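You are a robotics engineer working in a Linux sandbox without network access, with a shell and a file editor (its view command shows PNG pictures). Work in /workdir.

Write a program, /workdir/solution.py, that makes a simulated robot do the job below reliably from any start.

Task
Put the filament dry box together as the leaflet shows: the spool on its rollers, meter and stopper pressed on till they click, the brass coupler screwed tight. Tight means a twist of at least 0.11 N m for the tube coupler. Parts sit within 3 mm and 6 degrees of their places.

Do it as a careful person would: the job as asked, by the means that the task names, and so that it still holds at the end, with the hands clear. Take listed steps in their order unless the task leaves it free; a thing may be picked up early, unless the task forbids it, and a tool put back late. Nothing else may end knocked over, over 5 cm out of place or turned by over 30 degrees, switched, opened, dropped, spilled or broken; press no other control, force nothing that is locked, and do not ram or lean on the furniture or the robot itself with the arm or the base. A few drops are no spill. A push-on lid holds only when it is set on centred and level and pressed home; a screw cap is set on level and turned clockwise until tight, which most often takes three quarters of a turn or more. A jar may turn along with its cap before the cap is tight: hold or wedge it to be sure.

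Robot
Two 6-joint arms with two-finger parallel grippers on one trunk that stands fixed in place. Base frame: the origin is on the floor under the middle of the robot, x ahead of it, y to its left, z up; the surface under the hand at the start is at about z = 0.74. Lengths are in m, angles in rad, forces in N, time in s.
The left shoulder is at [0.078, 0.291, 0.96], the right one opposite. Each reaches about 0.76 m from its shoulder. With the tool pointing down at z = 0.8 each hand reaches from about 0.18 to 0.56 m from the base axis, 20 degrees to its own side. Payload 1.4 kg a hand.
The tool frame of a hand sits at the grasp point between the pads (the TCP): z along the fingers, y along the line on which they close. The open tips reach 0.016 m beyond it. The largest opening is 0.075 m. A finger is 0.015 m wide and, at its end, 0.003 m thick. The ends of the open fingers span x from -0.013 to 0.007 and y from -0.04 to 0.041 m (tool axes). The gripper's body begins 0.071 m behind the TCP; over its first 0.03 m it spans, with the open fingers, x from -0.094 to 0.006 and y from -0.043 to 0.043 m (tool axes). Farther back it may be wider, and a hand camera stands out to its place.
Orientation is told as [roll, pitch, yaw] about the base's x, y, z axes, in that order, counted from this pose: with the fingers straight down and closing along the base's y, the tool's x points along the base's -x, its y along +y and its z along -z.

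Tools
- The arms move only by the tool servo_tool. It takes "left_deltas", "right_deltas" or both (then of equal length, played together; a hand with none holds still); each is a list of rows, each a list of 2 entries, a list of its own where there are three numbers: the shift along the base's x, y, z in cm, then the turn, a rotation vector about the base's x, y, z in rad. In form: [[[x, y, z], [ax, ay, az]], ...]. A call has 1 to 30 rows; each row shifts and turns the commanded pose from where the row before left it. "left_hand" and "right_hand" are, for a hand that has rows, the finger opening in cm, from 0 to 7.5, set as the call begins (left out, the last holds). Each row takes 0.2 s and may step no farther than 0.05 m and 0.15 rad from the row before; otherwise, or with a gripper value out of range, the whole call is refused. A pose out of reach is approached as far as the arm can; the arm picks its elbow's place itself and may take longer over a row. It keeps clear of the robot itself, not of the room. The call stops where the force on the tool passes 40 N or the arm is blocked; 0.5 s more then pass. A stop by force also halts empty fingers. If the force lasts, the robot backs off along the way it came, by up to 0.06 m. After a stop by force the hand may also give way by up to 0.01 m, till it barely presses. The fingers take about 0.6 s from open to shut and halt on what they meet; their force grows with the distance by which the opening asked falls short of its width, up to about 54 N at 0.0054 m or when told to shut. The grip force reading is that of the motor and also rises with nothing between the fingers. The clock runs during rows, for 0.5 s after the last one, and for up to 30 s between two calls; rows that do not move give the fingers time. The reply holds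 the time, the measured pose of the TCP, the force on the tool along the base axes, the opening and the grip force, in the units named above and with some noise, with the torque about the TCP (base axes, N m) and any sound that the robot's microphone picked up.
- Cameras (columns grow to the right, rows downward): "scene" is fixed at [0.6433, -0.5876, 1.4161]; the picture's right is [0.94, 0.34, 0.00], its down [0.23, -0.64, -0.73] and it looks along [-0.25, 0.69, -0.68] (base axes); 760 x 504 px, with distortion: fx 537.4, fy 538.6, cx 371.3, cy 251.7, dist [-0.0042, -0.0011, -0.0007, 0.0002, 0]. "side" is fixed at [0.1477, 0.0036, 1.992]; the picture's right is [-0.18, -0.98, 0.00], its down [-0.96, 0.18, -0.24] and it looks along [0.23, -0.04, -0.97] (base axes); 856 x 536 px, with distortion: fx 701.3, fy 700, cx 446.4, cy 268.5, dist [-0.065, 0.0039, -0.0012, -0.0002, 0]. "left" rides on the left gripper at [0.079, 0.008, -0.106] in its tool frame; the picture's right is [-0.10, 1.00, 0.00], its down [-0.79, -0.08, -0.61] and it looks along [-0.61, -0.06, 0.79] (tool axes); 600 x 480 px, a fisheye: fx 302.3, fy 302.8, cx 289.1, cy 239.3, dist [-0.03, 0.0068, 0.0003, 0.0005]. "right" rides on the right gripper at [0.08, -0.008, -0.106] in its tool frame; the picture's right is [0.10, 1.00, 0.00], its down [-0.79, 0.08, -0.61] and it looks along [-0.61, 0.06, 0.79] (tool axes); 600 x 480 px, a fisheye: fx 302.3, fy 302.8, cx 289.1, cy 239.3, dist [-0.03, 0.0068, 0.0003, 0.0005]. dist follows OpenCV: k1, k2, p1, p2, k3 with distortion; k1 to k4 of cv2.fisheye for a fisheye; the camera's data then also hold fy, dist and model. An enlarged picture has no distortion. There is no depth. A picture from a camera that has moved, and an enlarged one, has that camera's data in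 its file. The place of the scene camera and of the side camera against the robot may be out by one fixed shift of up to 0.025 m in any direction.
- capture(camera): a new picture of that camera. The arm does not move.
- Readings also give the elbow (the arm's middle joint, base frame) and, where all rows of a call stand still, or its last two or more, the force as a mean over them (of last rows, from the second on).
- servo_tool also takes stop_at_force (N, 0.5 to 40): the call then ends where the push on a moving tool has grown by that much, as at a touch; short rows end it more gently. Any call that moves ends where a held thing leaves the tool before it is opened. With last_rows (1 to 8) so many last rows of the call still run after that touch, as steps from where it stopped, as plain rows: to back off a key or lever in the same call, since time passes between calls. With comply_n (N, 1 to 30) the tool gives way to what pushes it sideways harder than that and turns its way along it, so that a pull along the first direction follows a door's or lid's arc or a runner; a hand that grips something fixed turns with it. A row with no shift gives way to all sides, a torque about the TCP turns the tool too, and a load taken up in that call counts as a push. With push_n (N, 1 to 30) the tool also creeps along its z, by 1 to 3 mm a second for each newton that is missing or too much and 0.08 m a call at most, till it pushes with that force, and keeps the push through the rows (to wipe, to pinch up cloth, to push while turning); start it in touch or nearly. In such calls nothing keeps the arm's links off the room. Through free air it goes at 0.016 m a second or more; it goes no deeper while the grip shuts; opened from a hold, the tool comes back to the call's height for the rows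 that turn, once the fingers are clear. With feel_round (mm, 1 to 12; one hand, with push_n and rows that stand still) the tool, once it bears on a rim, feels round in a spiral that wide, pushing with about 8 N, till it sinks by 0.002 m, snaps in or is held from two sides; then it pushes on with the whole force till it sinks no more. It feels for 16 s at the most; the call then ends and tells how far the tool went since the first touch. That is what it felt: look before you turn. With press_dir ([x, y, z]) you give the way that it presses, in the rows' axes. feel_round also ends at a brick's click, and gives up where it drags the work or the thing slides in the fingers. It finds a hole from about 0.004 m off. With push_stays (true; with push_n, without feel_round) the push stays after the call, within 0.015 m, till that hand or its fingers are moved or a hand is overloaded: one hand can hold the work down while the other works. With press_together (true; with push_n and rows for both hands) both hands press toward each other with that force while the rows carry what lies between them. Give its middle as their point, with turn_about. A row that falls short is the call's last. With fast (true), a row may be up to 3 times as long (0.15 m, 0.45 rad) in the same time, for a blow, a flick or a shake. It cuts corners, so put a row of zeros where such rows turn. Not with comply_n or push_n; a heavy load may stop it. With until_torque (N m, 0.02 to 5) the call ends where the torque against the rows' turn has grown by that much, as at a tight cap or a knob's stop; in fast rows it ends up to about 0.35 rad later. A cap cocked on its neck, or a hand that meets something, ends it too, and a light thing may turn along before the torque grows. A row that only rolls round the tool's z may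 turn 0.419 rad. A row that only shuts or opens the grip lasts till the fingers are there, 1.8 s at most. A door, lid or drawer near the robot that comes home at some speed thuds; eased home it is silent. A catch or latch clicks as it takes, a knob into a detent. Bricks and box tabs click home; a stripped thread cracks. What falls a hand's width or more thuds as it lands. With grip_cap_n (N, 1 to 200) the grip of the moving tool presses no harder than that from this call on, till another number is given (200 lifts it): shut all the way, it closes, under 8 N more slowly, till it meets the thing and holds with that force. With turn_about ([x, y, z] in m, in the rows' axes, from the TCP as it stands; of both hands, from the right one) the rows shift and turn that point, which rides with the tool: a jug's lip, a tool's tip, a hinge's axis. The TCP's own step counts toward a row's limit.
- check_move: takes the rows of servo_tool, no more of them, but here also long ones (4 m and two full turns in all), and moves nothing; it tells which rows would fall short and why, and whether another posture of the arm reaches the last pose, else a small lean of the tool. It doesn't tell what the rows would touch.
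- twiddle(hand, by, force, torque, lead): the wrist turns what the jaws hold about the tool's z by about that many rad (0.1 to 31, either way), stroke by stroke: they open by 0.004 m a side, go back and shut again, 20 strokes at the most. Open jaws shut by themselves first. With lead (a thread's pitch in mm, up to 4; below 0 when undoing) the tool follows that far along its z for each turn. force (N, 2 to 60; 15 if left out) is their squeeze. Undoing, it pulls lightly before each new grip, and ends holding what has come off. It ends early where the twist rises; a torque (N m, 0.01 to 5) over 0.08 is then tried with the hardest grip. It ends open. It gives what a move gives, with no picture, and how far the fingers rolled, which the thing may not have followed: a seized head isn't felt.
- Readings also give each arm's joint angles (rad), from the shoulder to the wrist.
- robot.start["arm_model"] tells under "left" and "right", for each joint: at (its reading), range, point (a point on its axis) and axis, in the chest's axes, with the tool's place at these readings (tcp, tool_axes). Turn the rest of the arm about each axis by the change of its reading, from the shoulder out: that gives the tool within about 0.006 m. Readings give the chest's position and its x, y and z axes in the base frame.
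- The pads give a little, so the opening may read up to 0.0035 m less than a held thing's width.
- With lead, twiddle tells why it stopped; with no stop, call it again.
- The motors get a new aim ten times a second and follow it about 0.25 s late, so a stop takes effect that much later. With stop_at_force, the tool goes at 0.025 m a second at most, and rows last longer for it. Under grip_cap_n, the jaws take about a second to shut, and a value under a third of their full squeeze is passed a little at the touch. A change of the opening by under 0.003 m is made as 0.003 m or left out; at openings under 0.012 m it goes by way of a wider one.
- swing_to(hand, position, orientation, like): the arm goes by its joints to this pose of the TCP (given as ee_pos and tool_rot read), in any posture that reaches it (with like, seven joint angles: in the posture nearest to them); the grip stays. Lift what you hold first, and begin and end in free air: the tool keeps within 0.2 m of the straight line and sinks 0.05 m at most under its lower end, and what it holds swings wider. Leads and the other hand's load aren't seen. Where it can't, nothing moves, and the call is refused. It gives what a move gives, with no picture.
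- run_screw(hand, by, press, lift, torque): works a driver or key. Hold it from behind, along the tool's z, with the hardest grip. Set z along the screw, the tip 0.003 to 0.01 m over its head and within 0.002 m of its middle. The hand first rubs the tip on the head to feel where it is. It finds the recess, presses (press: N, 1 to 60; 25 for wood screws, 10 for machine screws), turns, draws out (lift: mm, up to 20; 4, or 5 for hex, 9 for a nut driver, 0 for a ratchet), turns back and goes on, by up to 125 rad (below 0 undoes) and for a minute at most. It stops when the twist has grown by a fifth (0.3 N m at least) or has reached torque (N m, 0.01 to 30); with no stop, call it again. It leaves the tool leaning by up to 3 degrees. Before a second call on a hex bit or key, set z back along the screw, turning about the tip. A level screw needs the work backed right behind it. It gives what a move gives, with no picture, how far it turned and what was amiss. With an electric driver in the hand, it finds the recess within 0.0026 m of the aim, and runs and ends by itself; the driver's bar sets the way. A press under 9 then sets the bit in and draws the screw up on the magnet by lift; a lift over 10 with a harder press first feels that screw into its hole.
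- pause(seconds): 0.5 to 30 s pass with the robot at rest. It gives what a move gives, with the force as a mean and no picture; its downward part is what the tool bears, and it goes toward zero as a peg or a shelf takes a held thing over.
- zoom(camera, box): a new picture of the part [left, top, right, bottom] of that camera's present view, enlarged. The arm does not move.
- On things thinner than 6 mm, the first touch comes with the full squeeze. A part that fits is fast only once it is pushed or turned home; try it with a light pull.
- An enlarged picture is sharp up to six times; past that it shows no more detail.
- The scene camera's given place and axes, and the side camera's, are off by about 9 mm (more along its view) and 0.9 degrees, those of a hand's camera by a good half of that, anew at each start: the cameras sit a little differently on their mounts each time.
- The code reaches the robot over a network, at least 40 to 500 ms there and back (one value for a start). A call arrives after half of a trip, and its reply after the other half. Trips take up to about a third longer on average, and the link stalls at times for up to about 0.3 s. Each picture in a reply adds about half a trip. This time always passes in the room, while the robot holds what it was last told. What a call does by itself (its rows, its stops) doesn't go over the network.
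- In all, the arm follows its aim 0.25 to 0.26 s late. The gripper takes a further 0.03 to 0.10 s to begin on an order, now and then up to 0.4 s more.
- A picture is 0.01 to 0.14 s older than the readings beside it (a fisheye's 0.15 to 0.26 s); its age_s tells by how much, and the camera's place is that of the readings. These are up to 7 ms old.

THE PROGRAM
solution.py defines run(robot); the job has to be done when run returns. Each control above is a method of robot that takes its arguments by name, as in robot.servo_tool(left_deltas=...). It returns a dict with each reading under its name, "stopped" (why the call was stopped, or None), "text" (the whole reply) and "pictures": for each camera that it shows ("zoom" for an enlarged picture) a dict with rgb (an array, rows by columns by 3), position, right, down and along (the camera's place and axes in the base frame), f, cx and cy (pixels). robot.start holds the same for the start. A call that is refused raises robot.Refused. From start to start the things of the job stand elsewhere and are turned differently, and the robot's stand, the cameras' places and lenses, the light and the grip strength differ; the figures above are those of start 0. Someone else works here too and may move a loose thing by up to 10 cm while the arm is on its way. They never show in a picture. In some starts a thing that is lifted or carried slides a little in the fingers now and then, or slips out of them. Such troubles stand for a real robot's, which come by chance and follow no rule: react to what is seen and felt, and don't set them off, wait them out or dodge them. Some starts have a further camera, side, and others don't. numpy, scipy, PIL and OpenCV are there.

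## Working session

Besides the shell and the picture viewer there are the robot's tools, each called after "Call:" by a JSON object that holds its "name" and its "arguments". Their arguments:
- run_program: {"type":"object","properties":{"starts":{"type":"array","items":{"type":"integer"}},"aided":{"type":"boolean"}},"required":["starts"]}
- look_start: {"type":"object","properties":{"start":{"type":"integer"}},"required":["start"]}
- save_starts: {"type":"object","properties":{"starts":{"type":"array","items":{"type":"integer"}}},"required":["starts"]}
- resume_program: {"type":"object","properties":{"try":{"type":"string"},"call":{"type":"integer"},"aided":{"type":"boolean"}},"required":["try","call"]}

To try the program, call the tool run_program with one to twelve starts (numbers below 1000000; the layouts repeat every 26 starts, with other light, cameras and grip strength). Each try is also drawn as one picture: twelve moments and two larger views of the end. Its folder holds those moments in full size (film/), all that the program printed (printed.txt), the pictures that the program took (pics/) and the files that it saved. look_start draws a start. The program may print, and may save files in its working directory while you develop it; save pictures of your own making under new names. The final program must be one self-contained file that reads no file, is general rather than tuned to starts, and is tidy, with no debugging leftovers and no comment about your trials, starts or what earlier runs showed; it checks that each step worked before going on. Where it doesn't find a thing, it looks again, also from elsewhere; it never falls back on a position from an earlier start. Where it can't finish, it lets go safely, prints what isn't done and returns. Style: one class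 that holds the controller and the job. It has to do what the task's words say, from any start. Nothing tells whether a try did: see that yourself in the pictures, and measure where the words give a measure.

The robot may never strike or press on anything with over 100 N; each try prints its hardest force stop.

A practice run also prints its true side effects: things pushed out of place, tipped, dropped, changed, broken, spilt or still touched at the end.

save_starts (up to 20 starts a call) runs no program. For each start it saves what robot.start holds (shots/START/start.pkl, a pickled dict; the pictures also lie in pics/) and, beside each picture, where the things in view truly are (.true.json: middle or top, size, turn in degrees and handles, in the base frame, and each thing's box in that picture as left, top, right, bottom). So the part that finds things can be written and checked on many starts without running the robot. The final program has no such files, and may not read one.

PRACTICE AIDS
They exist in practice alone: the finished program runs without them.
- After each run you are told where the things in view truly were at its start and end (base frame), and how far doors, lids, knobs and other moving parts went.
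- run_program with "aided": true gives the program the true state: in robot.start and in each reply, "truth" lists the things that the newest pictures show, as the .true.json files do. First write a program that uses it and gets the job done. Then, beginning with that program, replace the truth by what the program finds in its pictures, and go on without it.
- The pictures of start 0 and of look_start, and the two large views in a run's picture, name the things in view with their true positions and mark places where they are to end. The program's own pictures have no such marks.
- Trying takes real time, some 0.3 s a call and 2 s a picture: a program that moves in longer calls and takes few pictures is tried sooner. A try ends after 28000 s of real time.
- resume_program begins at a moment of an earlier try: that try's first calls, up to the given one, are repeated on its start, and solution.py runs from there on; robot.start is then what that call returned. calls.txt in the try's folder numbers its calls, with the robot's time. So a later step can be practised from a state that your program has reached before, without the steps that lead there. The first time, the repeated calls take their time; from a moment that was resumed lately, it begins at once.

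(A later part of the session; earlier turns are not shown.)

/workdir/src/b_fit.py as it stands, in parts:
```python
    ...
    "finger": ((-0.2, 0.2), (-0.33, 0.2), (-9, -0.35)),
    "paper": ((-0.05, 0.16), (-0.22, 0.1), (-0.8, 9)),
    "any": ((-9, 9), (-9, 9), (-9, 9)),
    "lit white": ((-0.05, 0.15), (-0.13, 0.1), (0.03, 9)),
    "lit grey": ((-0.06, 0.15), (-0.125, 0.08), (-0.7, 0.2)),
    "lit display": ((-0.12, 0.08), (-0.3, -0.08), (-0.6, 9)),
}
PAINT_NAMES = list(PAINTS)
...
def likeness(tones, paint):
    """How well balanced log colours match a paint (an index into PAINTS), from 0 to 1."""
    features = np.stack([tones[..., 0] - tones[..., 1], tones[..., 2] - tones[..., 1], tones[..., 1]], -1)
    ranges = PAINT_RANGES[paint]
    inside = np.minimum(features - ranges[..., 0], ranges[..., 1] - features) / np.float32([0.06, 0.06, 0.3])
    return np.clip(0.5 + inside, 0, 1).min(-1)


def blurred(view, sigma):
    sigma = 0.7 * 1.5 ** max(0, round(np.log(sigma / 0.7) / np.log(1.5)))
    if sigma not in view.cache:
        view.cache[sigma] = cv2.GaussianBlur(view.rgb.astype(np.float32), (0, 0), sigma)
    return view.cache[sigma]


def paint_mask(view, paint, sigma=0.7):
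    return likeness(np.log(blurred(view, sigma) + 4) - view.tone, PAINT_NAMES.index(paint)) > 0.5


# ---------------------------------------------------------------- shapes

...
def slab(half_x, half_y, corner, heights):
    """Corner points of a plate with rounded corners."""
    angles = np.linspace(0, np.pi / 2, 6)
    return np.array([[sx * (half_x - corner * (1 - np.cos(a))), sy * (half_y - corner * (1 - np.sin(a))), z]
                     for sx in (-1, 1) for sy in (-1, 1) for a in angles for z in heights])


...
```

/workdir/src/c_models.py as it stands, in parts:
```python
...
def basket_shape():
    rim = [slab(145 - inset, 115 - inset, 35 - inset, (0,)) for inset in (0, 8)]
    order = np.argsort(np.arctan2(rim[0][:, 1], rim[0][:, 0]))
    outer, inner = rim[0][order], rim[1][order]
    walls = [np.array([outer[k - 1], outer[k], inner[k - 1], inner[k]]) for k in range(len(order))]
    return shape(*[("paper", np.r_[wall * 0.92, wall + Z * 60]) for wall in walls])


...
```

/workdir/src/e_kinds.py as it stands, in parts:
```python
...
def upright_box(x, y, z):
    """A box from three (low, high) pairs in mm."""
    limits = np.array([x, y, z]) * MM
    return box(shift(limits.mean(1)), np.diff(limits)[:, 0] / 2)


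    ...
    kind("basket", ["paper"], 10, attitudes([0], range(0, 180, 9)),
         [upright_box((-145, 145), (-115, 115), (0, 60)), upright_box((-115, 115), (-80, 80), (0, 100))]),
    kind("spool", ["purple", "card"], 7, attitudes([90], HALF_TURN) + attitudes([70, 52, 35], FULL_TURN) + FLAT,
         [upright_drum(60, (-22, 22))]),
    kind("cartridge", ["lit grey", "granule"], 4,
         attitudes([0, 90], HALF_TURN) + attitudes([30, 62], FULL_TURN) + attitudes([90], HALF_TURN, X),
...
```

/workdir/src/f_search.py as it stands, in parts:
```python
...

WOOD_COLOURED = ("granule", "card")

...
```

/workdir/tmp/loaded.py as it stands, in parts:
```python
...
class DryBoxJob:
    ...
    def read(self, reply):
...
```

```bash
cd /workdir; cat src/h_survey.py src/i_hands.py src/j_job.py solution.py dev/devjob.py dev/harness.py dev/sv.py dev/ov.py
```

```text
    def others(self, thing):
        """The shapes and poses of all things but one."""
        return [(other.kind.shape, other.pose) for other in self.things.values() if other is not thing]

    def shift_to(self, thing, frame):
        """Note a new pose of a thing, and so of the parts that sit on it."""
        for rider in self.things.values():
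            if rider.carrier is thing:
                self.shift_to(rider, frame @ inverse(thing.pose) @ rider.pose)
        thing.pose = frame

    def close_up(self, arm, thing, margin=0.012):
        model = thing.kind.shape
        return self.look_at(arm, carry(thing.pose, model.centre), 0.42 * length(model.high - model.low) + margin)

    def refit(self, thing, view, spread=(0.003, 0.04), reaches=(6, 4, 2, 1, 0.7)):
        """Refine a thing's pose from one view; returns whether the view shows it there."""
        found = fit(thing.kind.shape, thing.pose, [view], np.repeat(spread, 3), reaches, others=self.others(thing))
        if found.support >= SURE:
            self.shift_to(thing, found.pose)
        return found.support >= SURE

    # ------------------------------------------------------------ finding things

    def viewpoints(self, arm, points, distances, count=1500):
        """Random free postures in which the hand's camera looks down at one of the points, with the camera's poses."""
        draw = self.random.uniform
        targets = points[self.random.integers(len(points), size=count)]
        bearing = np.arctan2(targets[:, 1] - arm.foot[1, 3], targets[:, 0] - arm.foot[0, 3])
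        tools = (spins(Z, bearing) @ spins(Y, draw(-0.8, 0.3, count)) @ spins(X, draw(-0.4, 0.4, count))
                 @ spins(Z, draw(-1.9, 1.9, count)) @ spin(Y * np.pi))
        rays = sight_lines(arm.lens, draw((0.3, 0.15), (0.7, 0.4), (count, 2)) * arm.size) * draw(*distances, (count, 1))
        tools[:, :3, 3] = targets - (tools[:, :3, :3] @ carry(arm.mount, rays)[..., None])[..., 0]
        joints = joints_for(arm, tools)
        good = (joint_room(joints) > 0.07) & (tools[:, 2, 3] > 0.83)
        good[good] = arm_clearance(arm, joints[good], self.balls_of(arm, OPEN), self.obstacles()) > PADDING
        return joints[good], tools[good] @ arm.mount

    def sight_quality(self, arm, cameras, points, *excepted):
        """For each camera pose, how well it shows each point: 0 if hidden, 1 from straight above at 0.3 m."""
        pixels = np.clip(project(arm.lens, carry_each(np.linalg.inv(cameras), points)), 0, arm.size - 1).astype(int)
        solids = [solid for solid in self.obstacles(*excepted)[1:] if all(solid is not space for space in UNSEEN)]
        offsets = cameras[:, None, :3, 3] - points
        steep = unit(offsets)[..., 2]
        return (arm.sight[pixels[..., 1], pixels[..., 0]] * in_sight(cameras[:, :3, 3], points, solids)
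                * (steep > 0.6) * steep * 0.3 / length(offsets))

    def survey(self):
        """Look over the table with both hands, learn the arms' errors from the base, and find every thing."""
        spots = np.array([[x, y, 0.76] for x in np.arange(0.19, 0.7, 0.05) for y in np.arange(-0.55, 0.41, 0.05)])
        wanted = np.ones(len(spots))
        self.park(self.arms[0])
        for arm in self.arms[::-1]:
            arm.sight = cv2.erode(open_sight(self.picture(arm)), np.ones((25, 25)), borderValue=0)
            own_fingers = []
            for step in range(12):
                known = [s.joints for s in self.sightings if s.arm is arm]
                if len(known) >= 6 and step >= 7:
                    break
                base = self.things.get("base")
                outline = carry(base.pose if base else standing([0.46, -0.04, BOARD]), block((-0.1, 0.1), (-0.05, 0.05), (0.02,)))
                joints, cameras = self.viewpoints(arm, spots[spots[:, 1] * arm.side > -0.2], (0.33, 0.47), 2500)
                quality = self.sight_quality(arm, cameras, spots, base)
                gain = quality @ (wanted * np.where(spots[:, 1] * arm.side > -0.15, 1, 0.2))
                gain = gain / gain.max() - 0.1 * np.abs(joints - arm.joints).max(1)
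                if len(known) < 6:
                    novelty = np.min([length((joints - q) * [2, 1, 1, 1, 2, 0.6]) for q in known] + [np.full(len(joints), 1.5)], 0)
                    gain += self.sight_quality(arm, cameras, outline, base).all(1) * (0.3 + 0.5 * novelty)
                best = gain.argmax()
                self.travel(arm, joints[best], OPEN)
                if step < 2:
                    own_fingers.append(self.picture(arm, [190, 160, 390, 360]))
                    self.sight_fingers(arm, own_fingers)
                self.views.append(self.picture(arm))
                wanted *= 1 - 0.6 * np.minimum(quality[best], 1)
                self.sight_base(self.views[-1])
            self.park(arm)
            self.views = [self.posed(view) for view in self.views]
            self.identify("hood")
        if "base" not in self.things:
            raise Trouble("the base was not found")
        for name in ("leaflet", "spool", "basket", "meter", "stopper", "coupler", "roller 1", "roller 2", "cartridge 1", "cartridge 2"):
            self.identify(name)
        self.surveyed = True

    def identify(self, name):
        """Take the best candidate in the survey's views for a thing."""
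        kind = KINDS[name.split()[0]]
        self.things.pop(name, None)
        found = candidates(kind, self.views, WORK_AREA, [TABLE + 0.003], self.things.values())
        if found:
            self.things[name] = Record(name=name, kind=kind, pose=found[0].pose, carrier=None, score=found[0].score)

    def sight_base(self, view):
        """Use a view of the base, where it shows well, to refine the calibration."""
        base, arm = self.things.get("base"), view.arm
        guesses = [base.pose] if base else []
        if not any(s.arm is arm for s in self.sightings):
            guesses += [g.pose for g in distinct(search(KINDS["base"], [view], WORK_AREA, [BOARD]), 0.04, 0.3)[:3]]
        fits = [fit(SHAPES["base"], guess, [view], [0.03] * 3 + [0.1] * 3, (25, 15, 8, 4, 2, 1, 1)) for guess in guesses]
        found = max(fits, key=lambda f: f.support, default=None)
        if found is None or found.support < 0.42 or found.seen < 0.2:
            return found
        if base is None:
            base = self.things["base"] = Record(name="base", kind=KINDS["base"], pose=found.pose, carrier=None)
        if found.pose[:3, 0] @ base.pose[:3, 0] < 0:
            found.pose = found.pose @ spin(Z * np.pi)
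        self.sightings.append(Record(arm=arm, joints=view.joints, from_tool=arm.mount @ inverse(view.pose) @ found.pose))
        errors, base.pose, found.misfit = calibrate(self.arms, self.sightings, base.pose)
        for each, values in zip(self.arms, errors):
            each.errors = values
        return found

    # ------------------------------------------------------------ choosing a grasp

    def effort(self, arm, tools, openings, solids, rise):
        """Cost of each tool pose for coming in along the fingers and for lifting from there; inf where it can't be."""
        stops = [tools, tools @ shift(-Z * 0.02), tools @ shift(-Z * STANDOFF), shift(Z * rise / 2) @ tools, shift(Z * rise) @ tools]
        joints = joints_for(arm, np.array(stops))
        room, gap = joint_room(joints).min(0), np.full(len(tools), -1.0)
        for opening in np.unique(openings):
            chosen = (room > 0.04) & (openings == opening) & (tools[:, 2, 2] < 0.1)
            if chosen.any():
                gaps = arm_clearance(arm, joints[:, chosen].reshape(-1, 6), hand_balls(opening), solids)
                gap[chosen] = gaps.reshape(len(stops), -1).min(0)
        cost = (np.arccos(np.clip(-tools[:, 2, 2], -1, 1)) ** 2 + 2 * tools[:, 2, 1] ** 2 + 4 * np.maximum(0.25 - room, 0)
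                + 120 * np.maximum(0.006 - gap, 0))
        return np.where(gap > 0, cost, np.inf)

    def best_turns(self, arm, frames, grips, spare, solids, rise):
        """For each grip, the least cost over some poses of a part, and the pose that has it."""
        tools = np.array(frames)[None] @ grips.tools[:, None]
        openings = np.repeat(np.minimum(grips.widths + spare, OPEN), len(frames))
        costs = self.effort(arm, tools.reshape(-1, 4, 4), openings, solids, rise).reshape(tools.shape[:2])
        return costs.min(1), np.array(frames)[costs.argmin(1)]

    def plans(self, thing, goals):
        """Ways to take a part and to set it down at one of the goals with the same hand, the best first."""
        kind, solids, result = thing.kind, self.obstacles(thing), []
        floor = upright_box((0, 1000), (-1000, 1000), (0, min(carry(thing.pose, kind.shape.corners)[:, 2].min(), BOARD) / MM))
        for arm in self.arms:
            taking, starts = self.best_turns(arm, thing.pose @ kind.turns, kind.grips, SPARE, solids + [floor], 0.03)
            setting, ends = self.best_turns(arm, np.concatenate([goal @ kind.turns for goal in goals]), kind.grips,
                                            SPARE / 2, solids, kind.rise + 0.01)
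            for k in np.flatnonzero(np.isfinite(taking + setting)):
                result.append(Record(arm=arm, cost=taking[k] + setting[k] + kind.grips.costs[k], width=kind.grips.widths[k],
                                     grip=inverse(thing.pose) @ starts[k] @ kind.grips.tools[k], goal=ends[k]))
        return sorted(result, key=lambda plan: plan.cost)

    # ------------------------------------------------------------ taking and setting down

    def take(self, thing, plan):
        """Grasp a part as planned and lift it."""
        arm = plan.arm
        for other in self.arms:
            if other is not arm:
                self.park(other)
        self.travel(arm, joints_for(arm, thing.pose @ plan.grip @ shift(-Z * STANDOFF)), min(plan.width + SPARE, OPEN))
        if not self.refit(thing, self.close_up(arm, thing, 0.02), (0.004, 0.08), (9, 6, 4, 2, 1, 0.7)):
            raise Trouble(f"the {thing.name} is not where it was")
        self.glide(arm, thing.pose @ plan.grip @ shift(-Z * 0.022))
        self.settle(arm, thing.pose @ plan.grip @ shift(-Z * 0.022), within=(1.5 * MM, 3 * MM, 0.03))
        self.glide(arm, thing.pose @ plan.grip, 0.006, fine=True)
        if not self.refit(thing, self.close_up(arm, thing), (0.0015, 0.03)):
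            raise Trouble(f"the {thing.name} is not between the fingers")
        self.settle(arm, thing.pose @ plan.grip, within=(1.5 * MM, 1.2 * MM, 0.04), tries=3)
        self.grip(arm, 0, grip_cap_n=thing.kind.squeeze)
        if abs(arm.opening - plan.width + MM) > 4 * MM:
            raise Trouble(f"the fingers missed the {thing.name}")
        arm.held, arm.grasp, arm.width = thing, inverse(true_tool(arm)) @ thing.pose, arm.opening
        arm.grasp = self.squared(arm.grasp, inverse(plan.grip))
        arm.load = thing.kind.weight
        self.glide(arm, shift(Z * 0.03) @ true_tool(arm), 0.006)
        self.check_hold(arm)

    @staticmethod
    def squared(grasp, planned):
        """A part's pose in the hand after the pads have centred it and turned it square to their faces."""
        result = pose(swing(grasp[:3, :3] @ planned[1, :3], Y)) @ shift(-PAD) @ grasp
        return shift(PAD + Y * (planned[1, 3] - result[1, 3])) @ result

    def check_hold(self, arm, view=None):
        """See how the part sits in the fingers now."""
        thing = arm.held
        if arm.opening < arm.width - 4 * MM:
            raise Trouble(f"the {thing.name} slipped out")
        view = view or self.close_up(arm, thing)
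        tool = true_tool(arm, view.joints)
        lever = np.eye(6)
        lever[:3, 3:] = np.cross(np.eye(3), arm.grasp[:3, 3] - PAD).T
        spread = np.kron(np.eye(2), tool[:3, :3]) @ lever * [0.002, 0.0005, 0.002, 0.015, 0.1, 0.015]
        found = fit(thing.kind.shape, tool @ arm.grasp, [view], spread @ spread.T, (6, 4, 2, 1, 0.7, 0.5))
        if found.support >= SURE:
            arm.grasp, thing.pose = inverse(tool) @ found.pose, found.pose
        return found

    def bring(self, arm, carrier, seat):
        """Carry the held part to just over its seat, and line it up there. Returns the seat as it is approached."""
        thing, kind = arm.held, arm.held.kind
        held = Record(tools=inverse(arm.grasp)[None], widths=np.array([arm.width]))
        cost, goal = self.best_turns(arm, carrier.pose @ seat @ kind.turns, held, SPARE / 2, self.obstacles(), kind.rise + 0.01)
        if not np.isfinite(cost[0]):
            raise Trouble(f"the {thing.name} can't be set down from this grasp")
        seat = inverse(carrier.pose) @ goal[0]
        self.travel(arm, joints_for(arm, shift(Z * (kind.rise + 0.015)) @ goal[0] @ inverse(arm.grasp)))
        for height in (kind.rise + 0.004, kind.rise + 0.001):
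            self.check_hold(arm)
            self.refit(carrier, self.close_up(arm, carrier), (0.002, 0.01))
            goal = shift(Z * height) @ carrier.pose @ seat @ inverse(arm.grasp)
            if height > kind.rise + 0.002:
                self.glide(arm, goal, 0.005)
            self.settle(arm, goal, self.foot_of(arm))
        return seat

    @staticmethod
    def foot_of(arm):
        """The middle of the held part's lowest level, in the tool frame."""
        thing = arm.held
        middle = carry(thing.pose, thing.kind.shape.centre)
        return carry(inverse(true_tool(arm)), np.r_[middle[:2], carry(thing.pose, thing.kind.shape.corners)[:, 2].min()])

    def lower(self, arm, carrier, seat, beyond=0.005):
        """Let the held part down into its seat; returns how far above it the part stays."""
        goal = carrier.pose @ seat @ inverse(arm.grasp)
        self.glide(arm, shift(-Z * beyond) @ goal, 0.003, fine=True, free=False)
        return true_tool(arm)[2, 3] - goal[2, 3]

    def release(self, arm):
        """Let go of the part without a jolt, and draw the hand back."""
        arm.load = 0.0
        self.relax(arm)
        arm.held = None
        self.grip(arm, arm.width + SPARE / 2)
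        self.glide(arm, true_tool(arm) @ shift(-Z * STANDOFF), 0.008)

    # ------------------------------------------------------------ the job

    def free_seats(self, thing):
        """The part's carrier, and those seats on it that no other part has taken."""
        name, seats = SEATS[thing.kind.name]
        carrier = self.things[name]
        taken = [other.pose[:3, 3] for other in self.things.values() if other.kind is thing.kind and other.carrier and other is not thing]
        return carrier, [seat for seat in seats if all(length((carrier.pose @ seat)[:3, 3] - place) > 0.02 for place in taken)]

    def put_in(self, thing):
        carrier, seats = self.free_seats(thing)
        plans = self.plans(thing, [carrier.pose @ seat for seat in seats])
        if not plans:
            raise Trouble(f"no grasp for the {thing.name}")
        arm = plans[0].arm
        self.take(thing, plans[0])
        seat = self.bring(arm, carrier, inverse(carrier.pose) @ plans[0].goal)
        self.lower(arm, carrier, seat)
        self.release(arm)
        thing.carrier = carrier
        view = self.close_up(arm, thing, 0.03)
        self.refit(carrier, view, (0.002, 0.01))
        self.refit(thing, view)
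        return between(carrier.pose @ seat, thing.pose)
import sys; sys.path.insert(0,'/workdir/dev')
from devjob import *
def run(robot):
    job=start(robot)
    try:
        job.survey(); job.save('survey')
        for n in ("roller 1","roller 2","cartridge 1","cartridge 2","spool","hood"):
            th=job.things[n]; r=job.put_in(th); job.log('PLACED',n,mm(r),job.truth_rel(th.kind.name)); job.save(n.replace(' ',''))
    except Exception: traceback.print_exc(file=sys.stdout)
    finally: job.robot.save()
"""logging subclass + checkpoints"""
from harness import *
import harness, io
class P(pickle.Pickler):
    def persistent_id(s,o):
        if isinstance(o,Record) and 'voxel' in vars(o): return o.name
class U(pickle.Unpickler):
    def persistent_load(s,p): return KINDS[p]
def mm(v): return np.round(np.asarray(v)*1000,1)
_fit=harness.fit; LAST=[None]
def fit_logged(*a,**k):
    LAST[0]=_fit(*a,**k); return LAST[0]
harness.fit=fit_logged
class Dev(DryBoxJob):
    verbose=1
    def log(s,*a): print(f'[{s.robot.n} {s.robot.t:.0f}s]',*a)
    def save(s,tag):
        d={k:v for k,v in vars(s).items() if k not in('robot','reply','heard')}
        for v in s.views: v.cache={}
        if tag!='survey': d['views']=[]
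        d['_n']=s.robot.n; d['_truth']=s.robot.truth
        P(open(f'state_{tag}.pkl','wb')).dump(d); s.log('checkpoint',tag)
    @classmethod
    def resume(cls,tap,path):
        s=cls.__new__(cls); d=U(open(path,'rb')).load(); tap.n=d.pop('_n'); tap.truth={**d.pop('_truth'),**tap.truth}
        vars(s).update(d); s.robot=tap; s.heard=''; s.reply=tap.start; return s
    def shot(s,tag,view,items):
        cv2.imwrite(f'o_{s.robot.n:04d}_{tag}.jpg',overlay(view,items)[...,::-1])
    def refit(s,thing,view,*a,**k):
        p=thing.pose; r=super().refit(thing,view,*a,**k); f=LAST[0]
        s.log('  refit',thing.name,f'sup {f.support:.2f} seen {f.seen:.2f} moved',mm(between(p,f.pose)))
        s.shot(thing.name.replace(' ',''),view,[(thing.kind.shape,f.pose)]); return r
    def check_hold(s,arm,view=None):
        g=arm.grasp; view=view or s.close_up(arm,arm.held); r=super().check_hold(arm,view); f=LAST[0]
        s.log('  hold',f'open {arm.opening*1000:.1f} sup {f.support:.2f} seen {f.seen:.2f} moved',mm(between(g,arm.grasp)),'F',arm.force)
        s.shot('hold',view,[(arm.held.kind.shape,f.pose)]); return r
    def settle(s,arm,goal,point=PAD,*a,**k):
        n=s.robot.n; e=lambda:mm(np.r_[carry(goal,point)-carry(true_tool(arm),point),between(true_tool(arm),goal)[3:]]); e0=e()
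        super().settle(arm,goal,point,*a,**k); s.log('  settle',e0[:3],'->',e(),s.robot.n-n,'steps')
    def take(s,thing,plan):
        t=thing.pose@plan.grip; s.log('TAKE',thing.name,plan.arm.name,f'cost {plan.cost:.2f} width {plan.width*1000:.0f} tilt {np.arccos(-t[2,2])/DEG:.0f}'); super().take(thing,plan)
    def lower(s,arm,*a,**k):
        p=true_tool(arm); r=super().lower(arm,*a,**k); s.log('  lower: above',mm(r),'moved',mm(between(p,true_tool(arm))),'F',arm.force); return r
    def read(s,reply):
        super().read(reply)
        t=reply.get('text','')
        if reply.get('stopped') or any(w in t for w in('sound','click','thud','crack','hear')): s.log('  !!',reply.get('stopped'),[l for l in t.split('\n') if not l.startswith(('left_','right_','chest','t:'))])
    def truth_rel(s,name):
        T=s.robot.truth; b=T['base'][0]; B=standing(np.array(b['centre'])-[0,0,.0145],b['yaw']*DEG)
        return [(mm(carry(inverse(B),t['centre'])).tolist(),t['yaw']-b['yaw'],t['tilt']) for t in T.get(name,[])]
def start(robot,state=None):
    sys.stdout=open('log.txt','w',buffering=1)
    tap=Tap(robot); return Dev.resume(tap,state) if state else Dev(tap)
"""dev harness: loads src/*.py, records replies, replays them"""
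import sys,os,glob,pickle,time,traceback,shutil
os.environ.setdefault('OPENBLAS_NUM_THREADS','1')
sys.path.insert(0,'/workdir/dev')
SRC=os.environ.get('SRC','/workdir/src')
SOURCE=''.join(open(f).read() for f in sorted(glob.glob(SRC+'/[a-y]*.py')))
def load(text,name):
    open(name,'w').write(text); exec(compile(text,name,'exec'),globals())
load(SOURCE,os.path.abspath('loaded.py') if '/runs/' in os.getcwd() else '/workdir/tmp/loaded.py')
cv2.setNumThreads(1)
np.set_printoptions(suppress=True,precision=1,linewidth=170)
NAMES={'roller base':'base','clear hood':'hood','sample spool':'spool','spool roller':'roller','desiccant cartridge':'cartridge','humidity meter':'meter','outlet stopper':'stopper','tube coupler':'coupler','dry box leaflet':'leaflet','shirt basket':'basket'}
class Tap:
    """wraps the robot; keeps replies (without pixels) and the newest truth"""
    def __init__(s,robot):
        s.r=robot; s.start=robot.start; s.Refused=robot.Refused; s.log=[]; s.truth={}; s.n=0; s.t=0; s.note(robot.start)
    def note(s,r):
        s.t=r.get('t',s.t); new={}
        for t in r.get('truth') or []:
            if t['name'] in NAMES: new.setdefault(NAMES[t['name']],[]).append(t)
        for k,v in new.items():
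            if k in('roller','cartridge') and len(v)<2:
                v=v+sorted(s.truth.get(k,[]),key=lambda t:-length(np.subtract(t['centre'],v[0]['centre'])))[:1]
            s.truth[k]=v
    def __getattr__(s,name):
        def f(**k):
            s.n+=1
            try: r=getattr(s.r,name)(**k)
            except s.Refused as e: s.log.append((name,k,str(e))); raise
            c=dict(r)
            if 'pictures' in c: c['pictures']={a:{x:y for x,y in p.items() if x!='rgb'} for a,p in c['pictures'].items()}
            s.log.append((name,k,c)); s.note(r); return r
        return f
    def save(s): pickle.dump(dict(start=dict(s.start),log=s.log),open('tape.pkl','wb'))
class Done(BaseException): pass
class Replay:
    class Refused(Exception): pass
    def __init__(s,folder,stop=10**9):
        d=pickle.load(open(folder+'/tape.pkl','rb')); s.start=d['start']; s.log=d['log']; s.i=0; s.folder=folder; s.stop=stop
        s.files=[f for f in sorted(glob.glob(folder+'/pics/*.png'),key=lambda f:int(os.path.basename(f).split('_')[0])) if not os.path.basename(f).startswith('000_')]
    def __getattr__(s,name):
        def f(**k):
            if s.i>=min(len(s.log),s.stop): raise Done('end of tape')
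            n,kk,r=s.log[s.i]; s.i+=1
            if n!=name: raise Done(f'diverged at {s.i}: {name} vs {n}')
            if isinstance(r,str): raise s.Refused(r)
            r=dict(r)
            if r.get('pictures'): r['pictures']={a:{**p,'rgb':cv2.imread(s.files.pop(0))[...,::-1].copy()} for a,p in r['pictures'].items()}
            return r
        return f
def centre_of(thing,frame=None):
    frame=thing.pose if frame is None else frame
    return carry(frame,thing.kind.shape.centre)
def overlay(view,items,k=1,crop=False):
    im=np.clip(view.rgb.astype(np.float32)*170/np.exp(view.tone[1]),0,255).astype(np.uint8)
    im=cv2.resize(im,None,fx=k,fy=k,interpolation=cv2.INTER_CUBIC); allp=[]
    for n,(model,frame) in enumerate(items):
        pixel=length(carry(frame,model.centre)-view.pose[:3,3])/view.lens['f']
        e=visible_edges(model,frame,view,max(.3*MM,pixel*.5),int(np.clip(length(model.high-model.low)/pixel*k*1.2,60,900)),[it for j,it in enumerate(items) if j!=n])
        px=(project(view.lens,carry(inverse(view.pose)@frame,e.points))+.5)*k-.5; allp.append(px)
        for x,y in px: cv2.circle(im,(int(x*16),int(y*16)),16,(255,0,255),-1,cv2.LINE_AA,4)
    if crop and sum(map(len,allp))>5:
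        a=np.concatenate(allp); c=(a.min(0)+a.max(0))/2; h=int((a.max(0)-a.min(0)).max()*.6+12)
        im=cv2.getRectSubPix(im,(2*h,2*h),(float(int(c[0]))+.5,float(int(c[1]))+.5))
    return im
from mont import mont
from harness import *
def load_survey(folder):
    d=pickle.load(open(folder+'/survey.pkl','rb'))
    arms={a['name']:Record(**a) for a in d['arms']}
    views=[]
    for v in d['views']:
        v=Record(**v); v.arm=arms[v.arm]; views.append(DryBoxJob.posed(v))
    return arms,views,d['truth'],d['base']
def aligned(truth,base):
    t=truth['base'][0]; d=(heading(base)-t['yaw']*DEG+np.pi/2)%np.pi-np.pi/2
    A=standing([*base[:2,3],0],d)@inverse(standing([*t['centre'][:2],0],0))
    return {k:[dict(x,centre=carry(A,x['centre']),yaw=x['yaw']+d/DEG) for x in v] for k,v in truth.items()}
def offline(folder):
    """a job with the survey's state and no robot"""
    arms,views,truth,base=load_survey(folder); job=DryBoxJob.__new__(DryBoxJob)
    job.arms=[arms['left'],arms['right']]; job.views=views; job.random=np.random.default_rng(0); job.surveyed=True
    job.things={'base':Record(name='base',kind=KINDS['base'],pose=base,carrier=None)}
    p=folder+'/ident.pkl'
    if not os.path.exists(p):
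        for n in ("hood","leaflet", "spool", "basket", "meter", "stopper", "coupler", "roller 1", "roller 2", "cartridge 1", "cartridge 2"): job.identify(n)
        pickle.dump({n:t.pose for n,t in job.things.items()},open(p,'wb'))
    job.things={n:Record(name=n,kind=KINDS[n.split()[0]],pose=f,carrier=None) for n,f in pickle.load(open(p,'rb')).items()}
    return job
"""montage of overlay shots: ov.py run first last [cols] [w]"""
import sys,glob,os; from mont import *
fs=[f for f in sorted(glob.glob(sys.argv[1]+'/o_*.jpg')) if int(sys.argv[2])<=int(os.path.basename(f)[2:6])<=int(sys.argv[3])]
mont([cv2.imread(f)[...,::-1] for f in fs],int(sys.argv[4]) if len(sys.argv)>4 else 5,int(sys.argv[5]) if len(sys.argv)>5 else 300,'/workdir/tmp/m.png',[os.path.basename(f)[2:-4] for f in fs])
```

```bash
cd /workdir; python - <<'E'
import re
p='src/c_models.py'; s=open(p).read()
s=s.replace("rim = [slab(145 - inset, 115 - inset, 35 - inset, (0,)) for inset in (0, 8)]","rim = [slab(145 - inset, 115 - inset, 20 - inset, (0,)) for inset in (0, 4.5)]")
s=s.replace("np.r_[wall * 0.92, wall + Z * 60]","np.r_[wall, wall + Z * 60]")
open(p,'w').write(s)
p='src/e_kinds.py'; s=open(p).read()
s=s.replace("[upright_box((-145, 145), (-115, 115), (0, 60)), upright_box((-115, 115), (-80, 80), (0, 100))]","[upright_box((-149, 149), (-119, 119), (0, 63)), upright_box((-115, 115), (-80, 80), (0, 100))]")
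open(p,'w').write(s)
E
cat tmp/t5.py; cat tmp/p1.py; cat runs/012_start22/log.txt | tail -50
```

```text
import sys; sys.path.insert(0,'/workdir/dev')
from sv import *
for f in sys.argv[1:]:
    s=f.split('start')[1]
    arms,views,truth,base=load_survey(f); T=aligned(truth,base); line=f'{s:>2} '; t0=time.process_time()
    things=[Record(kind=KINDS['base'],pose=base)]; ims=[]
    for name in ('hood','leaflet','spool','basket','meter','stopper','coupler','roller','roller','cartridge','cartridge'):
        K=KINDS[name]; c=candidates(K,views,WORK_AREA,[0.743],things)
        if not c: line+=f'| {name[:4]} NONE '; continue
        ctr=lambda x:carry(x.pose,K.shape.centre)
        d=min(length(ctr(c[0])-t['centre']) for t in T[name])
        oth=[x for x in c if min(length(ctr(x)-t['centre']) for t in T[name])>0.03][:1]
        line+=f'| {name[:4]} d{d*1000:.0f} {c[0].support*100:.0f}/{c[0].score*100:.0f}'+(f' ({oth[0].score*100:.0f}) ' if oth else ' ')
        things.append(Record(kind=K,pose=c[0].pose))
        if name not in('hood','leaflet','basket'):
            v=best_views(views,ctr(c[0]),[(t.kind.shape,t.pose) for t in things[:-1]],1)
            ims.append(overlay(v[0],[(K.shape,c[0].pose)],4 if name!='spool' else 2,True) if v else np.zeros((9,9,3),np.uint8))
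    pickle.dump(ims,open(f'tmp/id{s}.pkl','wb'))
    print(line,round(time.process_time()-t0))
import sys; sys.path.insert(0,'/workdir/dev')
from sv import *
for s in sys.argv[1:]:
    job=offline(f'runs/011_start{s}'); line=f'{s:>2} '; t0=time.process_time()
    for n in ("roller 1","roller 2","cartridge 1","cartridge 2","spool","hood","stopper","meter","coupler"):
        th=job.things[n]; c,ss=SEATS[th.kind.name]; c=job.things[c]
        if n[-1] in '12': ss=[ss[int(n[-1])-1]]
        P=job.plans(th,[c.pose@x for x in ss])
        if P:
            p=P[0]; a=th.pose@p.grip; g=[x for x in range(len(th.kind.grips.tools))]
            line+=f'| {n[:4]} {p.arm.name[0]} {p.cost:.1f} n{len(P)} t{np.arccos(-a[2,2])/DEG:.0f} '; th.pose=p.goal
        else: line+=f'| {n[:4]} NONE '; th.pose=c.pose@ss[0]
    print(line,round(time.process_time()-t0))
[41 98s] checkpoint survey
[41 98s] TAKE roller 1 right cost 0.05 width 16 tilt 6
[43 132s]   refit roller 1 sup 0.60 seen 0.65 moved [ 0.3 -0.7  1.3 19.1 10.2 -0.4]
[45 135s]   settle [-3.6  0.3 -0.2] -> [-1.3  0.4 -0.9 -3.4 -4.4 -0.2] 1 steps
[47 137s]   refit roller 1 sup 0.37 seen 0.60 moved [-0.5 -0.2  0.3 -0.5  0.1 -1.7]
[50 141s]   settle [ 1.9  2.9 -0. ] -> [-1.   0.3 -0.3 13.2  8.1  3.7] 3 steps
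[53 145s]   hold open 15.1 sup 0.47 seen 0.38 moved [-0.3  0.  -0.6 -0.6 -1.2 -3.8] F [-0.3 -0.4 -2.8]
[56 155s]   hold open 15.1 sup 0.60 seen 0.41 moved [  0.6   0.    2.5   0.2 -37.8   6.3] F [-4.4 -2.  -0.1]
[57 155s]   refit base sup 0.71 seen 0.27 moved [-0.1  0.2 -0.3  0.6  1.8  1. ]
[64 165s]   settle [-0.6  2.7 -1.3] -> [-0.2 -0.1  0.3 13.1  1.4  2.4] 6 steps
[65 165s]   hold open 15.1 sup 0.51 seen 0.40 moved [ 0.   0.  -0.1 -0.7 -0.3  0.5] F [-4.5 -2.1  0.1]
[66 165s]   refit base sup 0.71 seen 0.27 moved [-0.3 -0.1  0.   0.7  0.7  0.8]
[72 173s]   settle [ 0.4 -0.3 -2.9] -> [-0.8 -0.6 -0.6 16.5 -4.5 -4.2] 6 steps
[73 175s]   lower: above 0.3 moved [ -0.2  -0.3 -13.3  12.3  -2.4  -0.5] F [1.2 1.  6.5]
[77 180s]   refit base sup 0.67 seen 0.18 moved [ 0.5  0.4  1.2  2.4 -2.5 -0.5]
[77 180s]   refit roller 1 sup 0.58 seen 0.53 moved [-0.5 -0.7 -0.2 -1.8  0.2 -2.3]
[77 180s] PLACED roller 1 [ 0.1  0.7  0.8 -4.   1.2  4.5] [([35.4, 0.5, 22.5], 180.0, 11), ([30.1, -362.8, 4.5], 99.0, 169)]
[77 180s] checkpoint roller1
[77 180s] TAKE roller 2 right cost 0.58 width 16 tilt 19
[80 189s]   refit roller 2 sup 0.44 seen 0.58 moved [ -0.2  -0.3  -0.6  -6.6 -10.   -5.1]
[81 191s]   settle [ 0.9 -0.4 -0.9] -> [ 0.9 -0.4 -0.9  2.8 -3.5  0.6] 0 steps
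[83 193s]   refit roller 2 sup 0.18 seen 0.58 moved [-0.  -0.6  0.  -1.7  0.6  1.5]
Traceback (most recent call last):
  File "solution.py", line 8, in run
    th=job.things[n]; r=job.put_in(th); job.log('PLACED',n,mm(r),job.truth_rel(th.kind.name)); job.save(n.replace(' ',''))
                        ~~~~~~~~~~^^^^
  File "/workdir/runs/012_start22/loaded.py", line 1416, in put_in
    self.take(thing, plans[0])
    ~~~~~~~~~^^^^^^^^^^^^^^^^^
  File "/workdir/dev/devjob.py", line 41, in take
    t=thing.pose@plan.grip; s.log('TAKE',thing.name,plan.arm.name,f'cost {plan.cost:.2f} width {plan.width*1000:.0f} tilt {np.arccos(-t[2,2])/DEG:.0f}'); super().take(thing,plan)
                                                                                                                                                          ~~~~~~~~~~~~^^^^^^^^^^^^
  File "/workdir/runs/012_start22/loaded.py", line 1330, in take
    raise Trouble(f"the {thing.name} is not between the fingers")
harness.Trouble: the roller 2 is not between the fingers
```

```bash
cd /workdir; (python tmp/t5.py runs/011_start{0,1,2,3,8} > tmp/a.txt 2>&1 &) ; python tmp/t5.py runs/011_start{9,14,16,22,23} > tmp/b.txt 2>&1; sleep 8; cat tmp/a.txt tmp/b.txt
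```

```text
 0 | hood d2 31/73 (36) | leaf d22 64/91 (60) | spoo d2 40/71 (34) | bask d3 33/56 (36) | mete d1 70/114 | stop d0 79/118 | coup d1 54/90 | roll d3 51/91 (40) | roll d2 37/79 (35) | cart d2 32/72 | cart d1 33/70 (37)  31
 1 | hood d2 31/75 (35) | leaf d21 67/93 (49) | spoo d1 32/66 (30) | bask d4 32/56 (33) | mete d3 67/108 | stop d0 81/116 | coup d1 36/66 | roll d1 49/86 (32) | roll d1 37/75 (32) | cart d1 33/73 (32) | cart d279 10/33 (33)  27
 2 | hood d1 40/87 (32) | leaf d24 72/102 (48) | spoo d0 42/75 (34) | bask d2 33/62 (35) | mete d2 71/113 | stop d3 75/105 | coup d1 44/78 | roll d3 53/92 (34) | roll d2 33/73 (34) | cart d1 41/77 | cart d2 41/75 (33)  26
 3 | hood d3 34/78 (39) | leaf d25 67/97 (55) | spoo d4 35/50 (21) | bask d43 21/34 (34) | mete d1 65/104 | stop d2 75/117 | coup d2 30/56 | roll d2 39/79 (42) | roll d6 30/46 (42) | cart d2 53/95 | cart d1 46/89 (32)  36
 8 | hood d1 48/94 (31) | leaf d21 59/91 (46) | spoo d4 43/74 (41) | bask d7 28/49 (28) | mete d2 68/111 | stop d3 69/106 | coup d2 34/61 (20) | roll d3 58/96 (32) | roll d7 55/88 (36) | cart d1 34/73 (37) | cart d2 28/50 (37)  28
 9 | hood d2 36/81 (31) | leaf d23 68/89 (44) | spoo d3 44/70 (26) | bask d3 40/62 (28) | mete d2 56/93 | stop d1 71/113 | coup d1 36/66 | roll d3 59/101 (37) | roll d2 32/75 (37) | cart d1 42/82 | cart d2 30/67 (39)  29
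14 | hood d4 42/88 (36) | leaf d20 66/93 (42) | spoo d1 39/72 (36) | bask d5 35/57 (37) | mete d2 64/103 | stop d3 76/116 | coup d2 21/42 (21) | roll d6 54/94 (34) | roll d5 44/83 (34) | cart d1 34/76 | cart d2 33/75 (29)  30
16 | hood d2 39/82 (37) | leaf d20 60/92 (56) | spoo d2 42/66 (20) | bask d6 24/40 (31) | mete d1 72/109 | stop d2 80/115 | coup d2 31/65 | roll d5 58/93 | roll d1 35/78 | cart d2 39/79 | cart d2 37/78 (32)  25
22 | hood d1 35/73 (30) | leaf d19 79/104 (43) | spoo d4 43/76 (38) | bask d10 21/44 (33) | mete d3 63/104 | stop d4 80/121 | coup d1 29/64 | roll d4 57/95 (40) | roll d4 46/74 (40) | cart d4 44/82 (36) | cart d2 38/72 (36)  36
23 | hood d4 41/88 (31) | leaf d20 73/104 (61) | spoo d1 41/76 (41) | bask d1 44/70 (27) | mete d1 69/113 | stop d1 75/111 | coup d3 34/69 | roll d2 63/102 (37) | roll d2 64/98 (37) | cart d2 45/86 (33) | cart d1 36/77 (33)  29
```

```bash
cd /workdir; grep -n -A20 "^PAINTS" runs/012_start22/loaded.py; which git; mkdir -p bak; cp -r src bak/src_$(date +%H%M)
```

```text
143:PAINTS = {
144-    "teal": ((-9, -0.30), (-0.32, 0.17), (-9, 9)),
145-    "red": ((0.62, 9), (-0.55, 0.4), (-9, 9)),
146-    "blue": ((-9, -0.08), (0.15, 9), (-9, 9)),
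147-    "purple": ((0.12, 9), (0.08, 9), (-9, 9)),
148-    "brass": ((-0.1, 0.75), (-9, -0.52), (-9, 9)),
149-    "white": ((-0.05, 0.17), (-0.19, 0.1), (-0.5, 9)),
150-    "lit white": ((-0.05, 0.15), (-0.13, 0.1), (0.03, 9)),
151-    "lit grey": ((-0.06, 0.15), (-0.125, 0.08), (-0.7, 0.2)),
152-    "grey": ((-0.06, 0.16), (-0.18, 0.08), (-1.1, 0.22)),
153-    "granule": ((0.18, 0.6), (-0.8, -0.24), (-1.3, 0.1)),
154-    "black": ((-0.2, 0.42), (-0.6, 0.2), (-9, -0.8)),
155-    "display": ((-0.12, 0.08), (-0.3, -0.08), (-0.6, 9)),
156-    "card": ((0.18, 0.45), (-0.55, -0.2), (-1.2, 0.1)),
157-    "finger": ((-0.2, 0.2), (-0.33, 0.2), (-9, -0.35)),
158-    "paper": ((-0.05, 0.16), (-0.22, 0.1), (-0.6, 9)),
159-    "any": ((-9, 9), (-9, 9), (-9, 9)),
160-}
161-PAINT_NAMES = list(PAINTS)
162-PAINT_RANGES = np.array(list(PAINTS.values()), np.float32)
163-WOOD_CHROMA = np.array([0.17, -0.31])which: no git in (/usr/local/sbin:/usr/local/bin:/usr/sbin:/usr/bin:/sbin:/bin)
```

```bash
cd /workdir; python - <<'E'
p='src/b_fit.py'; s=open(p).read()
p='src/a_geometry.py'; t=open(p).read()
print('PAINTS' in s, 'PAINTS = ' in t)
p='src/b_fit.py'
s=s.replace('''    "lit display":''','''    "lit granule": ((0.18, 0.6), (-0.8, -0.24), (-1.3, 0.1)),
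    "lit card": ((0.18, 0.45), (-0.55, -0.2), (-1.2, 0.1)),
    "lit paper": ((-0.05, 0.16), (-0.22, 0.1), (-0.6, 9)),
    "lit display":''').replace('''    "paper": ((-0.05, 0.16), (-0.22, 0.1), (-0.8, 9)),\n''','').replace('"lit paper"','"paper"')
import re
# keep "paper" among the plain paints
s=s.replace('''    "paper": ((-0.05, 0.16), (-0.22, 0.1), (-0.6, 9)),\n''','').replace('''    "any": (''','''    "paper": ((-0.05, 0.16), (-0.22, 0.1), (-0.6, 9)),\n    "any": (''')
s=s.replace('''

def paint_mask(view, paint, sigma=0.7):
    return likeness(np.log(blurred(view, sigma) + 4) - view.tone, PAINT_NAMES.index(paint)) > 0.5
''','')
open(p,'w').write(s)
p='src/e_kinds.py'; s=open(p).read()
s=s.replace('["purple", "card"]','["purple", "lit card"]').replace('["lit grey", "granule"]','["lit grey", "lit granule"]')
open(p,'w').write(s)
p='src/f_search.py'; s=open(p).read()
s=s.replace('("granule", "card")','("lit granule", "lit card")')
open(p,'w').write(s)
E
grep -n -A22 "^PAINTS" src/b_fit.py; (python tmp/t5.py runs/011_start{1,3} > tmp/a.txt 2>&1 &) ; python tmp/t5.py runs/011_start{8,16} > tmp/b.txt 2>&1; sleep 8; cat tmp/a.txt tmp/b.txt
```

```text
True False
5:PAINTS = {
6-    "teal": ((-9, -0.30), (-0.35, 0.17), (-9, 9)),
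7-    "red": ((0.6, 9), (-0.6, 0.4), (-9, 9)),
8-    "blue": ((-9, -0.04), (0.08, 9), (-9, 9)),
9-    "purple": ((0.12, 9), (0.05, 9), (-9, 9)),
10-    "brass": ((-0.1, 0.75), (-9, -0.52), (-9, 9)),
11-    "white": ((-0.05, 0.17), (-0.24, 0.1), (-1.7, 9)),
12-    "grey": ((-0.06, 0.17), (-0.23, 0.08), (-1.9, 0.25)),
13-    "granule": ((0.18, 0.6), (-0.8, -0.24), (-1.9, 0.1)),
14-    "black": ((-0.2, 0.42), (-0.6, 0.2), (-9, -0.8)),
15-    "display": ((-0.12, 0.09), (-0.33, -0.08), (-1.3, 9)),
16-    "card": ((0.18, 0.45), (-0.55, -0.2), (-1.7, 0.1)),
17-    "finger": ((-0.2, 0.2), (-0.33, 0.2), (-9, -0.35)),
18-    "paper": ((-0.05, 0.16), (-0.22, 0.1), (-0.6, 9)),
19-    "any": ((-9, 9), (-9, 9), (-9, 9)),
20-    "lit white": ((-0.05, 0.15), (-0.13, 0.1), (0.03, 9)),
21-    "lit grey": ((-0.06, 0.15), (-0.125, 0.08), (-0.7, 0.2)),
22-    "lit granule": ((0.18, 0.6), (-0.8, -0.24), (-1.3, 0.1)),
23-    "lit card": ((0.18, 0.45), (-0.55, -0.2), (-1.2, 0.1)),
24-    "lit display": ((-0.12, 0.08), (-0.3, -0.08), (-0.6, 9)),
25-}
26-PAINT_NAMES = list(PAINTS)
27-PAINT_RANGES = np.array(list(PAINTS.values()), np.float32)
 1 | hood d2 31/75 (35) | leaf d21 67/93 (45) | spoo d1 32/66 (31) | bask d4 33/56 (27) | mete d3 67/108 | stop d0 81/116 | coup d1 36/66 | roll d1 49/86 (32) | roll d1 37/75 (32) | cart d1 33/73 (32) | cart d3 32/56 (32)  28
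 3 | hood d3 34/78 (39) | leaf d25 67/98 (56) | spoo d4 35/56 (21) | bask d41 20/34 (34) | mete d1 65/104 | stop d2 75/117 | coup d2 30/56 | roll d2 39/79 (42) | roll d5 32/50 (42) | cart d2 53/95 | cart d1 46/89 (32)  31
 8 | hood d1 48/94 (31) | leaf d21 59/91 (48) | spoo d4 44/75 (41) | bask d7 27/48 (28) | mete d2 68/111 | stop d3 69/106 | coup d2 34/61 (20) | roll d3 58/96 (32) | roll d7 55/88 (36) | cart d1 34/73 (37) | cart d2 28/51 (37)  31
16 | hood d2 39/82 (37) | leaf d20 60/92 (56) | spoo d2 37/69 | bask d6 23/39 (32) | mete d1 72/109 | stop d2 80/115 | coup d2 31/65 | roll d5 58/93 | roll d1 35/78 | cart d2 39/79 | cart d2 37/78 (32)  24
```

Call:
{"name": "run_program", "arguments": {"starts": [22], "aided": true}}

```text
start 22: the program ran to its end; ended at 265 s after 130 calls; force stops 0; side effects: none; picture: runs/013_start22/film.png
truly, at the start (base frame, m): roller base middle [0.454, -0.126, 0.76], turned -9.0 degrees; spool roller middle [0.293, -0.44, 0.753], turned 31.0 degrees; desiccant cartridge middle [0.493, -0.252, 0.775], turned 121.0 degrees; spool roller middle [0.427, -0.488, 0.75], turned 90.0 degrees; desiccant cartridge middle [0.248, -0.145, 0.775], turned -4.0 degrees; sample spool middle [0.463, -0.358, 0.809], turned -93.0 degrees; clear hood middle [0.442, 0.056, 0.829], turned 54.0 degrees; humidity meter middle [0.394, -0.293, 0.754], turned -98.0 degrees; outlet stopper middle [0.264, -0.271, 0.754], turned -121.0 degrees; tube coupler middle [0.306, 0.072, 0.755], turned 162.0 degrees; roller rest middle [0.307, -0.346, 0.752], turned -93.0 degrees; dry box kit board middle [0.393, -0.155, 0.743], turned -93.0 degrees; spool cradle middle [0.463, -0.358, 0.753], turned -93.0 degrees; folded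 blue t-shirt middle [0.405, 0.295, 0.771], turned -89.0 degrees; folded blue t-shirt middle [0.415, 0.299, 0.75], turned -91.0 degrees; dry box leaflet middle [0.694, -0.151, 0.873], turned -88.0 degrees
truly, at the end (base frame, m): roller base middle [0.454, -0.125, 0.76], turned -10.0 degrees; spool roller middle [0.489, -0.131, 0.768], turned 170.0 degrees; desiccant cartridge middle [0.493, -0.252, 0.775], turned 121.0 degrees; spool roller middle [0.418, -0.119, 0.768], turned 170.0 degrees; desiccant cartridge middle [0.257, -0.202, 0.771], turned -2.0 degrees; sample spool middle [0.463, -0.358, 0.809], turned -93.0 degrees; clear hood middle [0.442, 0.056, 0.829], turned 54.0 degrees; humidity meter middle [0.394, -0.293, 0.754], turned -98.0 degrees; outlet stopper middle [0.264, -0.271, 0.754], turned -121.0 degrees; tube coupler middle [0.306, 0.072, 0.755], turned 162.0 degrees; dry box kit board middle [0.393, -0.155, 0.743], turned -93.0 degrees; roller rest middle [0.307, -0.346, 0.752], turned -93.0 degrees; folded blue t-shirt middle [0.405, 0.295, 0.771], turned -89.0 degrees; spool cradle middle [0.463, -0.358, 0.753], turned -93.0 degrees; folded blue t-shirt middle [0.415, 0.299, 0.75], turned -91.0 degrees; dry box leaflet middle [0.694, -0.151, 0.873], turned -88.0 degrees
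```

```bash
cd /workdir; cat runs/013_start22/log.txt | tail -42; python dev/ov.py runs/013_start22 78 140 6 260
```

```text
[85 196s] TAKE roller 2 right cost 1.04 width 16 tilt 20
[87 204s]   refit roller 2 sup 0.55 seen 0.59 moved [ 0.2  0.1  0.7 -3.3  7.6  1. ]
[88 205s]   settle [-0.5  0.2 -0.2] -> [-0.5  0.2 -0.2  2.6  0.9 -1.2] 0 steps
[90 207s]   refit roller 2 sup 0.45 seen 0.58 moved [ 0.2  0.6 -0.  -1.5  0.1  1.6]
[92 210s]   settle [ 0.2 -0.8 -1.6] -> [-0.5  0.4 -0.1  0.  -6.1 -2.5] 2 steps
[95 215s]   hold open 15.1 sup 0.60 seen 0.38 moved [-0.1  0.   0.1  1.   0.6  1.2] F [ 0.2  0.1 -2.3]
[97 222s]   hold open 15.1 sup 0.68 seen 0.39 moved [ 0.  -0.  -0.1  1.  -0.1 -0.2] F [-3.2 -1.3  0.5]
[98 222s]   refit base sup 0.74 seen 0.25 moved [-0.1 -0.3 -1.1 -1.3  1.1 -0.5]
[104 230s]   settle [-0.6 -0.7 -0.3] -> [0.4 0.1 0.8 1.8 1.  1.1] 5 steps
[105 230s]   hold open 15.1 sup 0.58 seen 0.39 moved [ 0.   0.  -0.   0.7 -0.  -0.3] F [ 2.1  0.4 -1.4]
[106 230s]   refit base sup 0.73 seen 0.24 moved [-0.1  1.   0.8  0.  -1.2  1.6]
[111 237s]   settle [ 1.2  0.2 -1.3] -> [-0.3  0.1  0.4  1.5  9.2 12.8] 5 steps
[112 240s]   lower: above -0.5 moved [  0.5  -0.2 -13.1  -1.1   7.4   9.8] F [-1.9 -0.2  4.5]
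[116 244s]   refit base sup 0.69 seen 0.12 moved [-0.4  0.  -0.5  3.2  2.6 -1. ]
[116 244s]   refit roller 2 sup 0.71 seen 0.44 moved [-0.5  0.4  1.  -6.6  1.4  0.2]
[116 244s] PLACED roller 2 [ 0.3 -0.1  1.3 -6.9  0.1 -2. ] [([35.5, 0.2, 22.5], 180.0, 11), ([-36.5, -0.3, 22.5], 180.0, 169)]
[116 244s] checkpoint roller2
[116 244s] TAKE cartridge 1 right cost 0.06 width 22 tilt 10
[118 247s]   refit cartridge 1 sup 0.51 seen 0.60 moved [ -0.6   1.1   1.4  23.3 -17.4  -0.5]
[120 251s]   settle [1.5 0.9 1.7] -> [ 0.1 -0.8 -1.5 -1.6  2.5 -0.9] 1 steps
[122 253s]   refit cartridge 1 sup 0.41 seen 0.62 moved [  0.    0.4  -1.9  -6.9   0.4 -11.2]
[125 257s]   settle [ 2.2  3.1 -0.8] -> [ -0.6  -1.5  -1.3 -18.3  21.8   0.5] 3 steps
[128 261s]   hold open 21.5 sup 0.44 seen 0.50 moved [ -0.2  -0.   -1.    1.3 -15.5  -2.6] F [ 0.5 -0.6 -2.6]
[129 264s]   !! stopped in row 6 (right hand): the held thing left the tool; the commanded pose is now the measured one ["right joints allow a turn about the tool's z of: [2.967, -1.222]", 'stopped in row 6 (right hand): the held thing left the tool; the commanded pose is now the measured one']
Traceback (most recent call last):
  File "solution.py", line 8, in run
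    th=job.things[n]; r=job.put_in(th); job.log('PLACED',n,mm(r),job.truth_rel(th.kind.name)); job.save(n.replace(' ',''))
                        ~~~~~~~~~~^^^^
  File "/workdir/runs/013_start22/loaded.py", line 1416, in put_in
    seat = self.bring(arm, carrier, inverse(carrier.pose) @ plans[0].goal)
  File "/workdir/runs/013_start22/loaded.py", line 1369, in bring
    self.travel(arm, joints_for(arm, shift(Z * (kind.rise + 0.015)) @ goal[0] @ inverse(arm.grasp)))
    ~~~~~~~~~~~^^^^^^^^^^^^^^^^^^^^^^^^^^^^^^^^^^^^^^^^^^^^^^^^^^^^^^^^^^^^^^^^^^^^^^^^^^^^^^^^^^^^^
  File "/workdir/runs/013_start22/loaded.py", line 1120, in travel
    self.drive(arm, path, **({} if opening is None else {arm.name + "_hand": opening * 100}))
    ~~~~~~~~~~^^^^^^^^^^^^^^^^^^^^^^^^^^^^^^^^^^^^^^^^^^^^^^^^^^^^^^^^^^^^^^^^^^^^^^^^^^^^^^^
  File "/workdir/runs/013_start22/loaded.py", line 1017, in drive
    self.send(arm, commands[1:] + commands[-1:] * 2, **options)
    ~~~~~~~~~^^^^^^^^^^^^^^^^^^^^^^^^^^^^^^^^^^^^^^^^^^^^^^^^^^
  File "/workdir/runs/013_start22/loaded.py", line 980, in send
    raise Trouble(f"the {arm.name} arm was stopped ({reply['stopped'] or 'out of reach'})")
harness.Trouble: the right arm was stopped (stopped in row 6 (right hand): the held thing left the tool; the commanded pose is now the measured one)
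```

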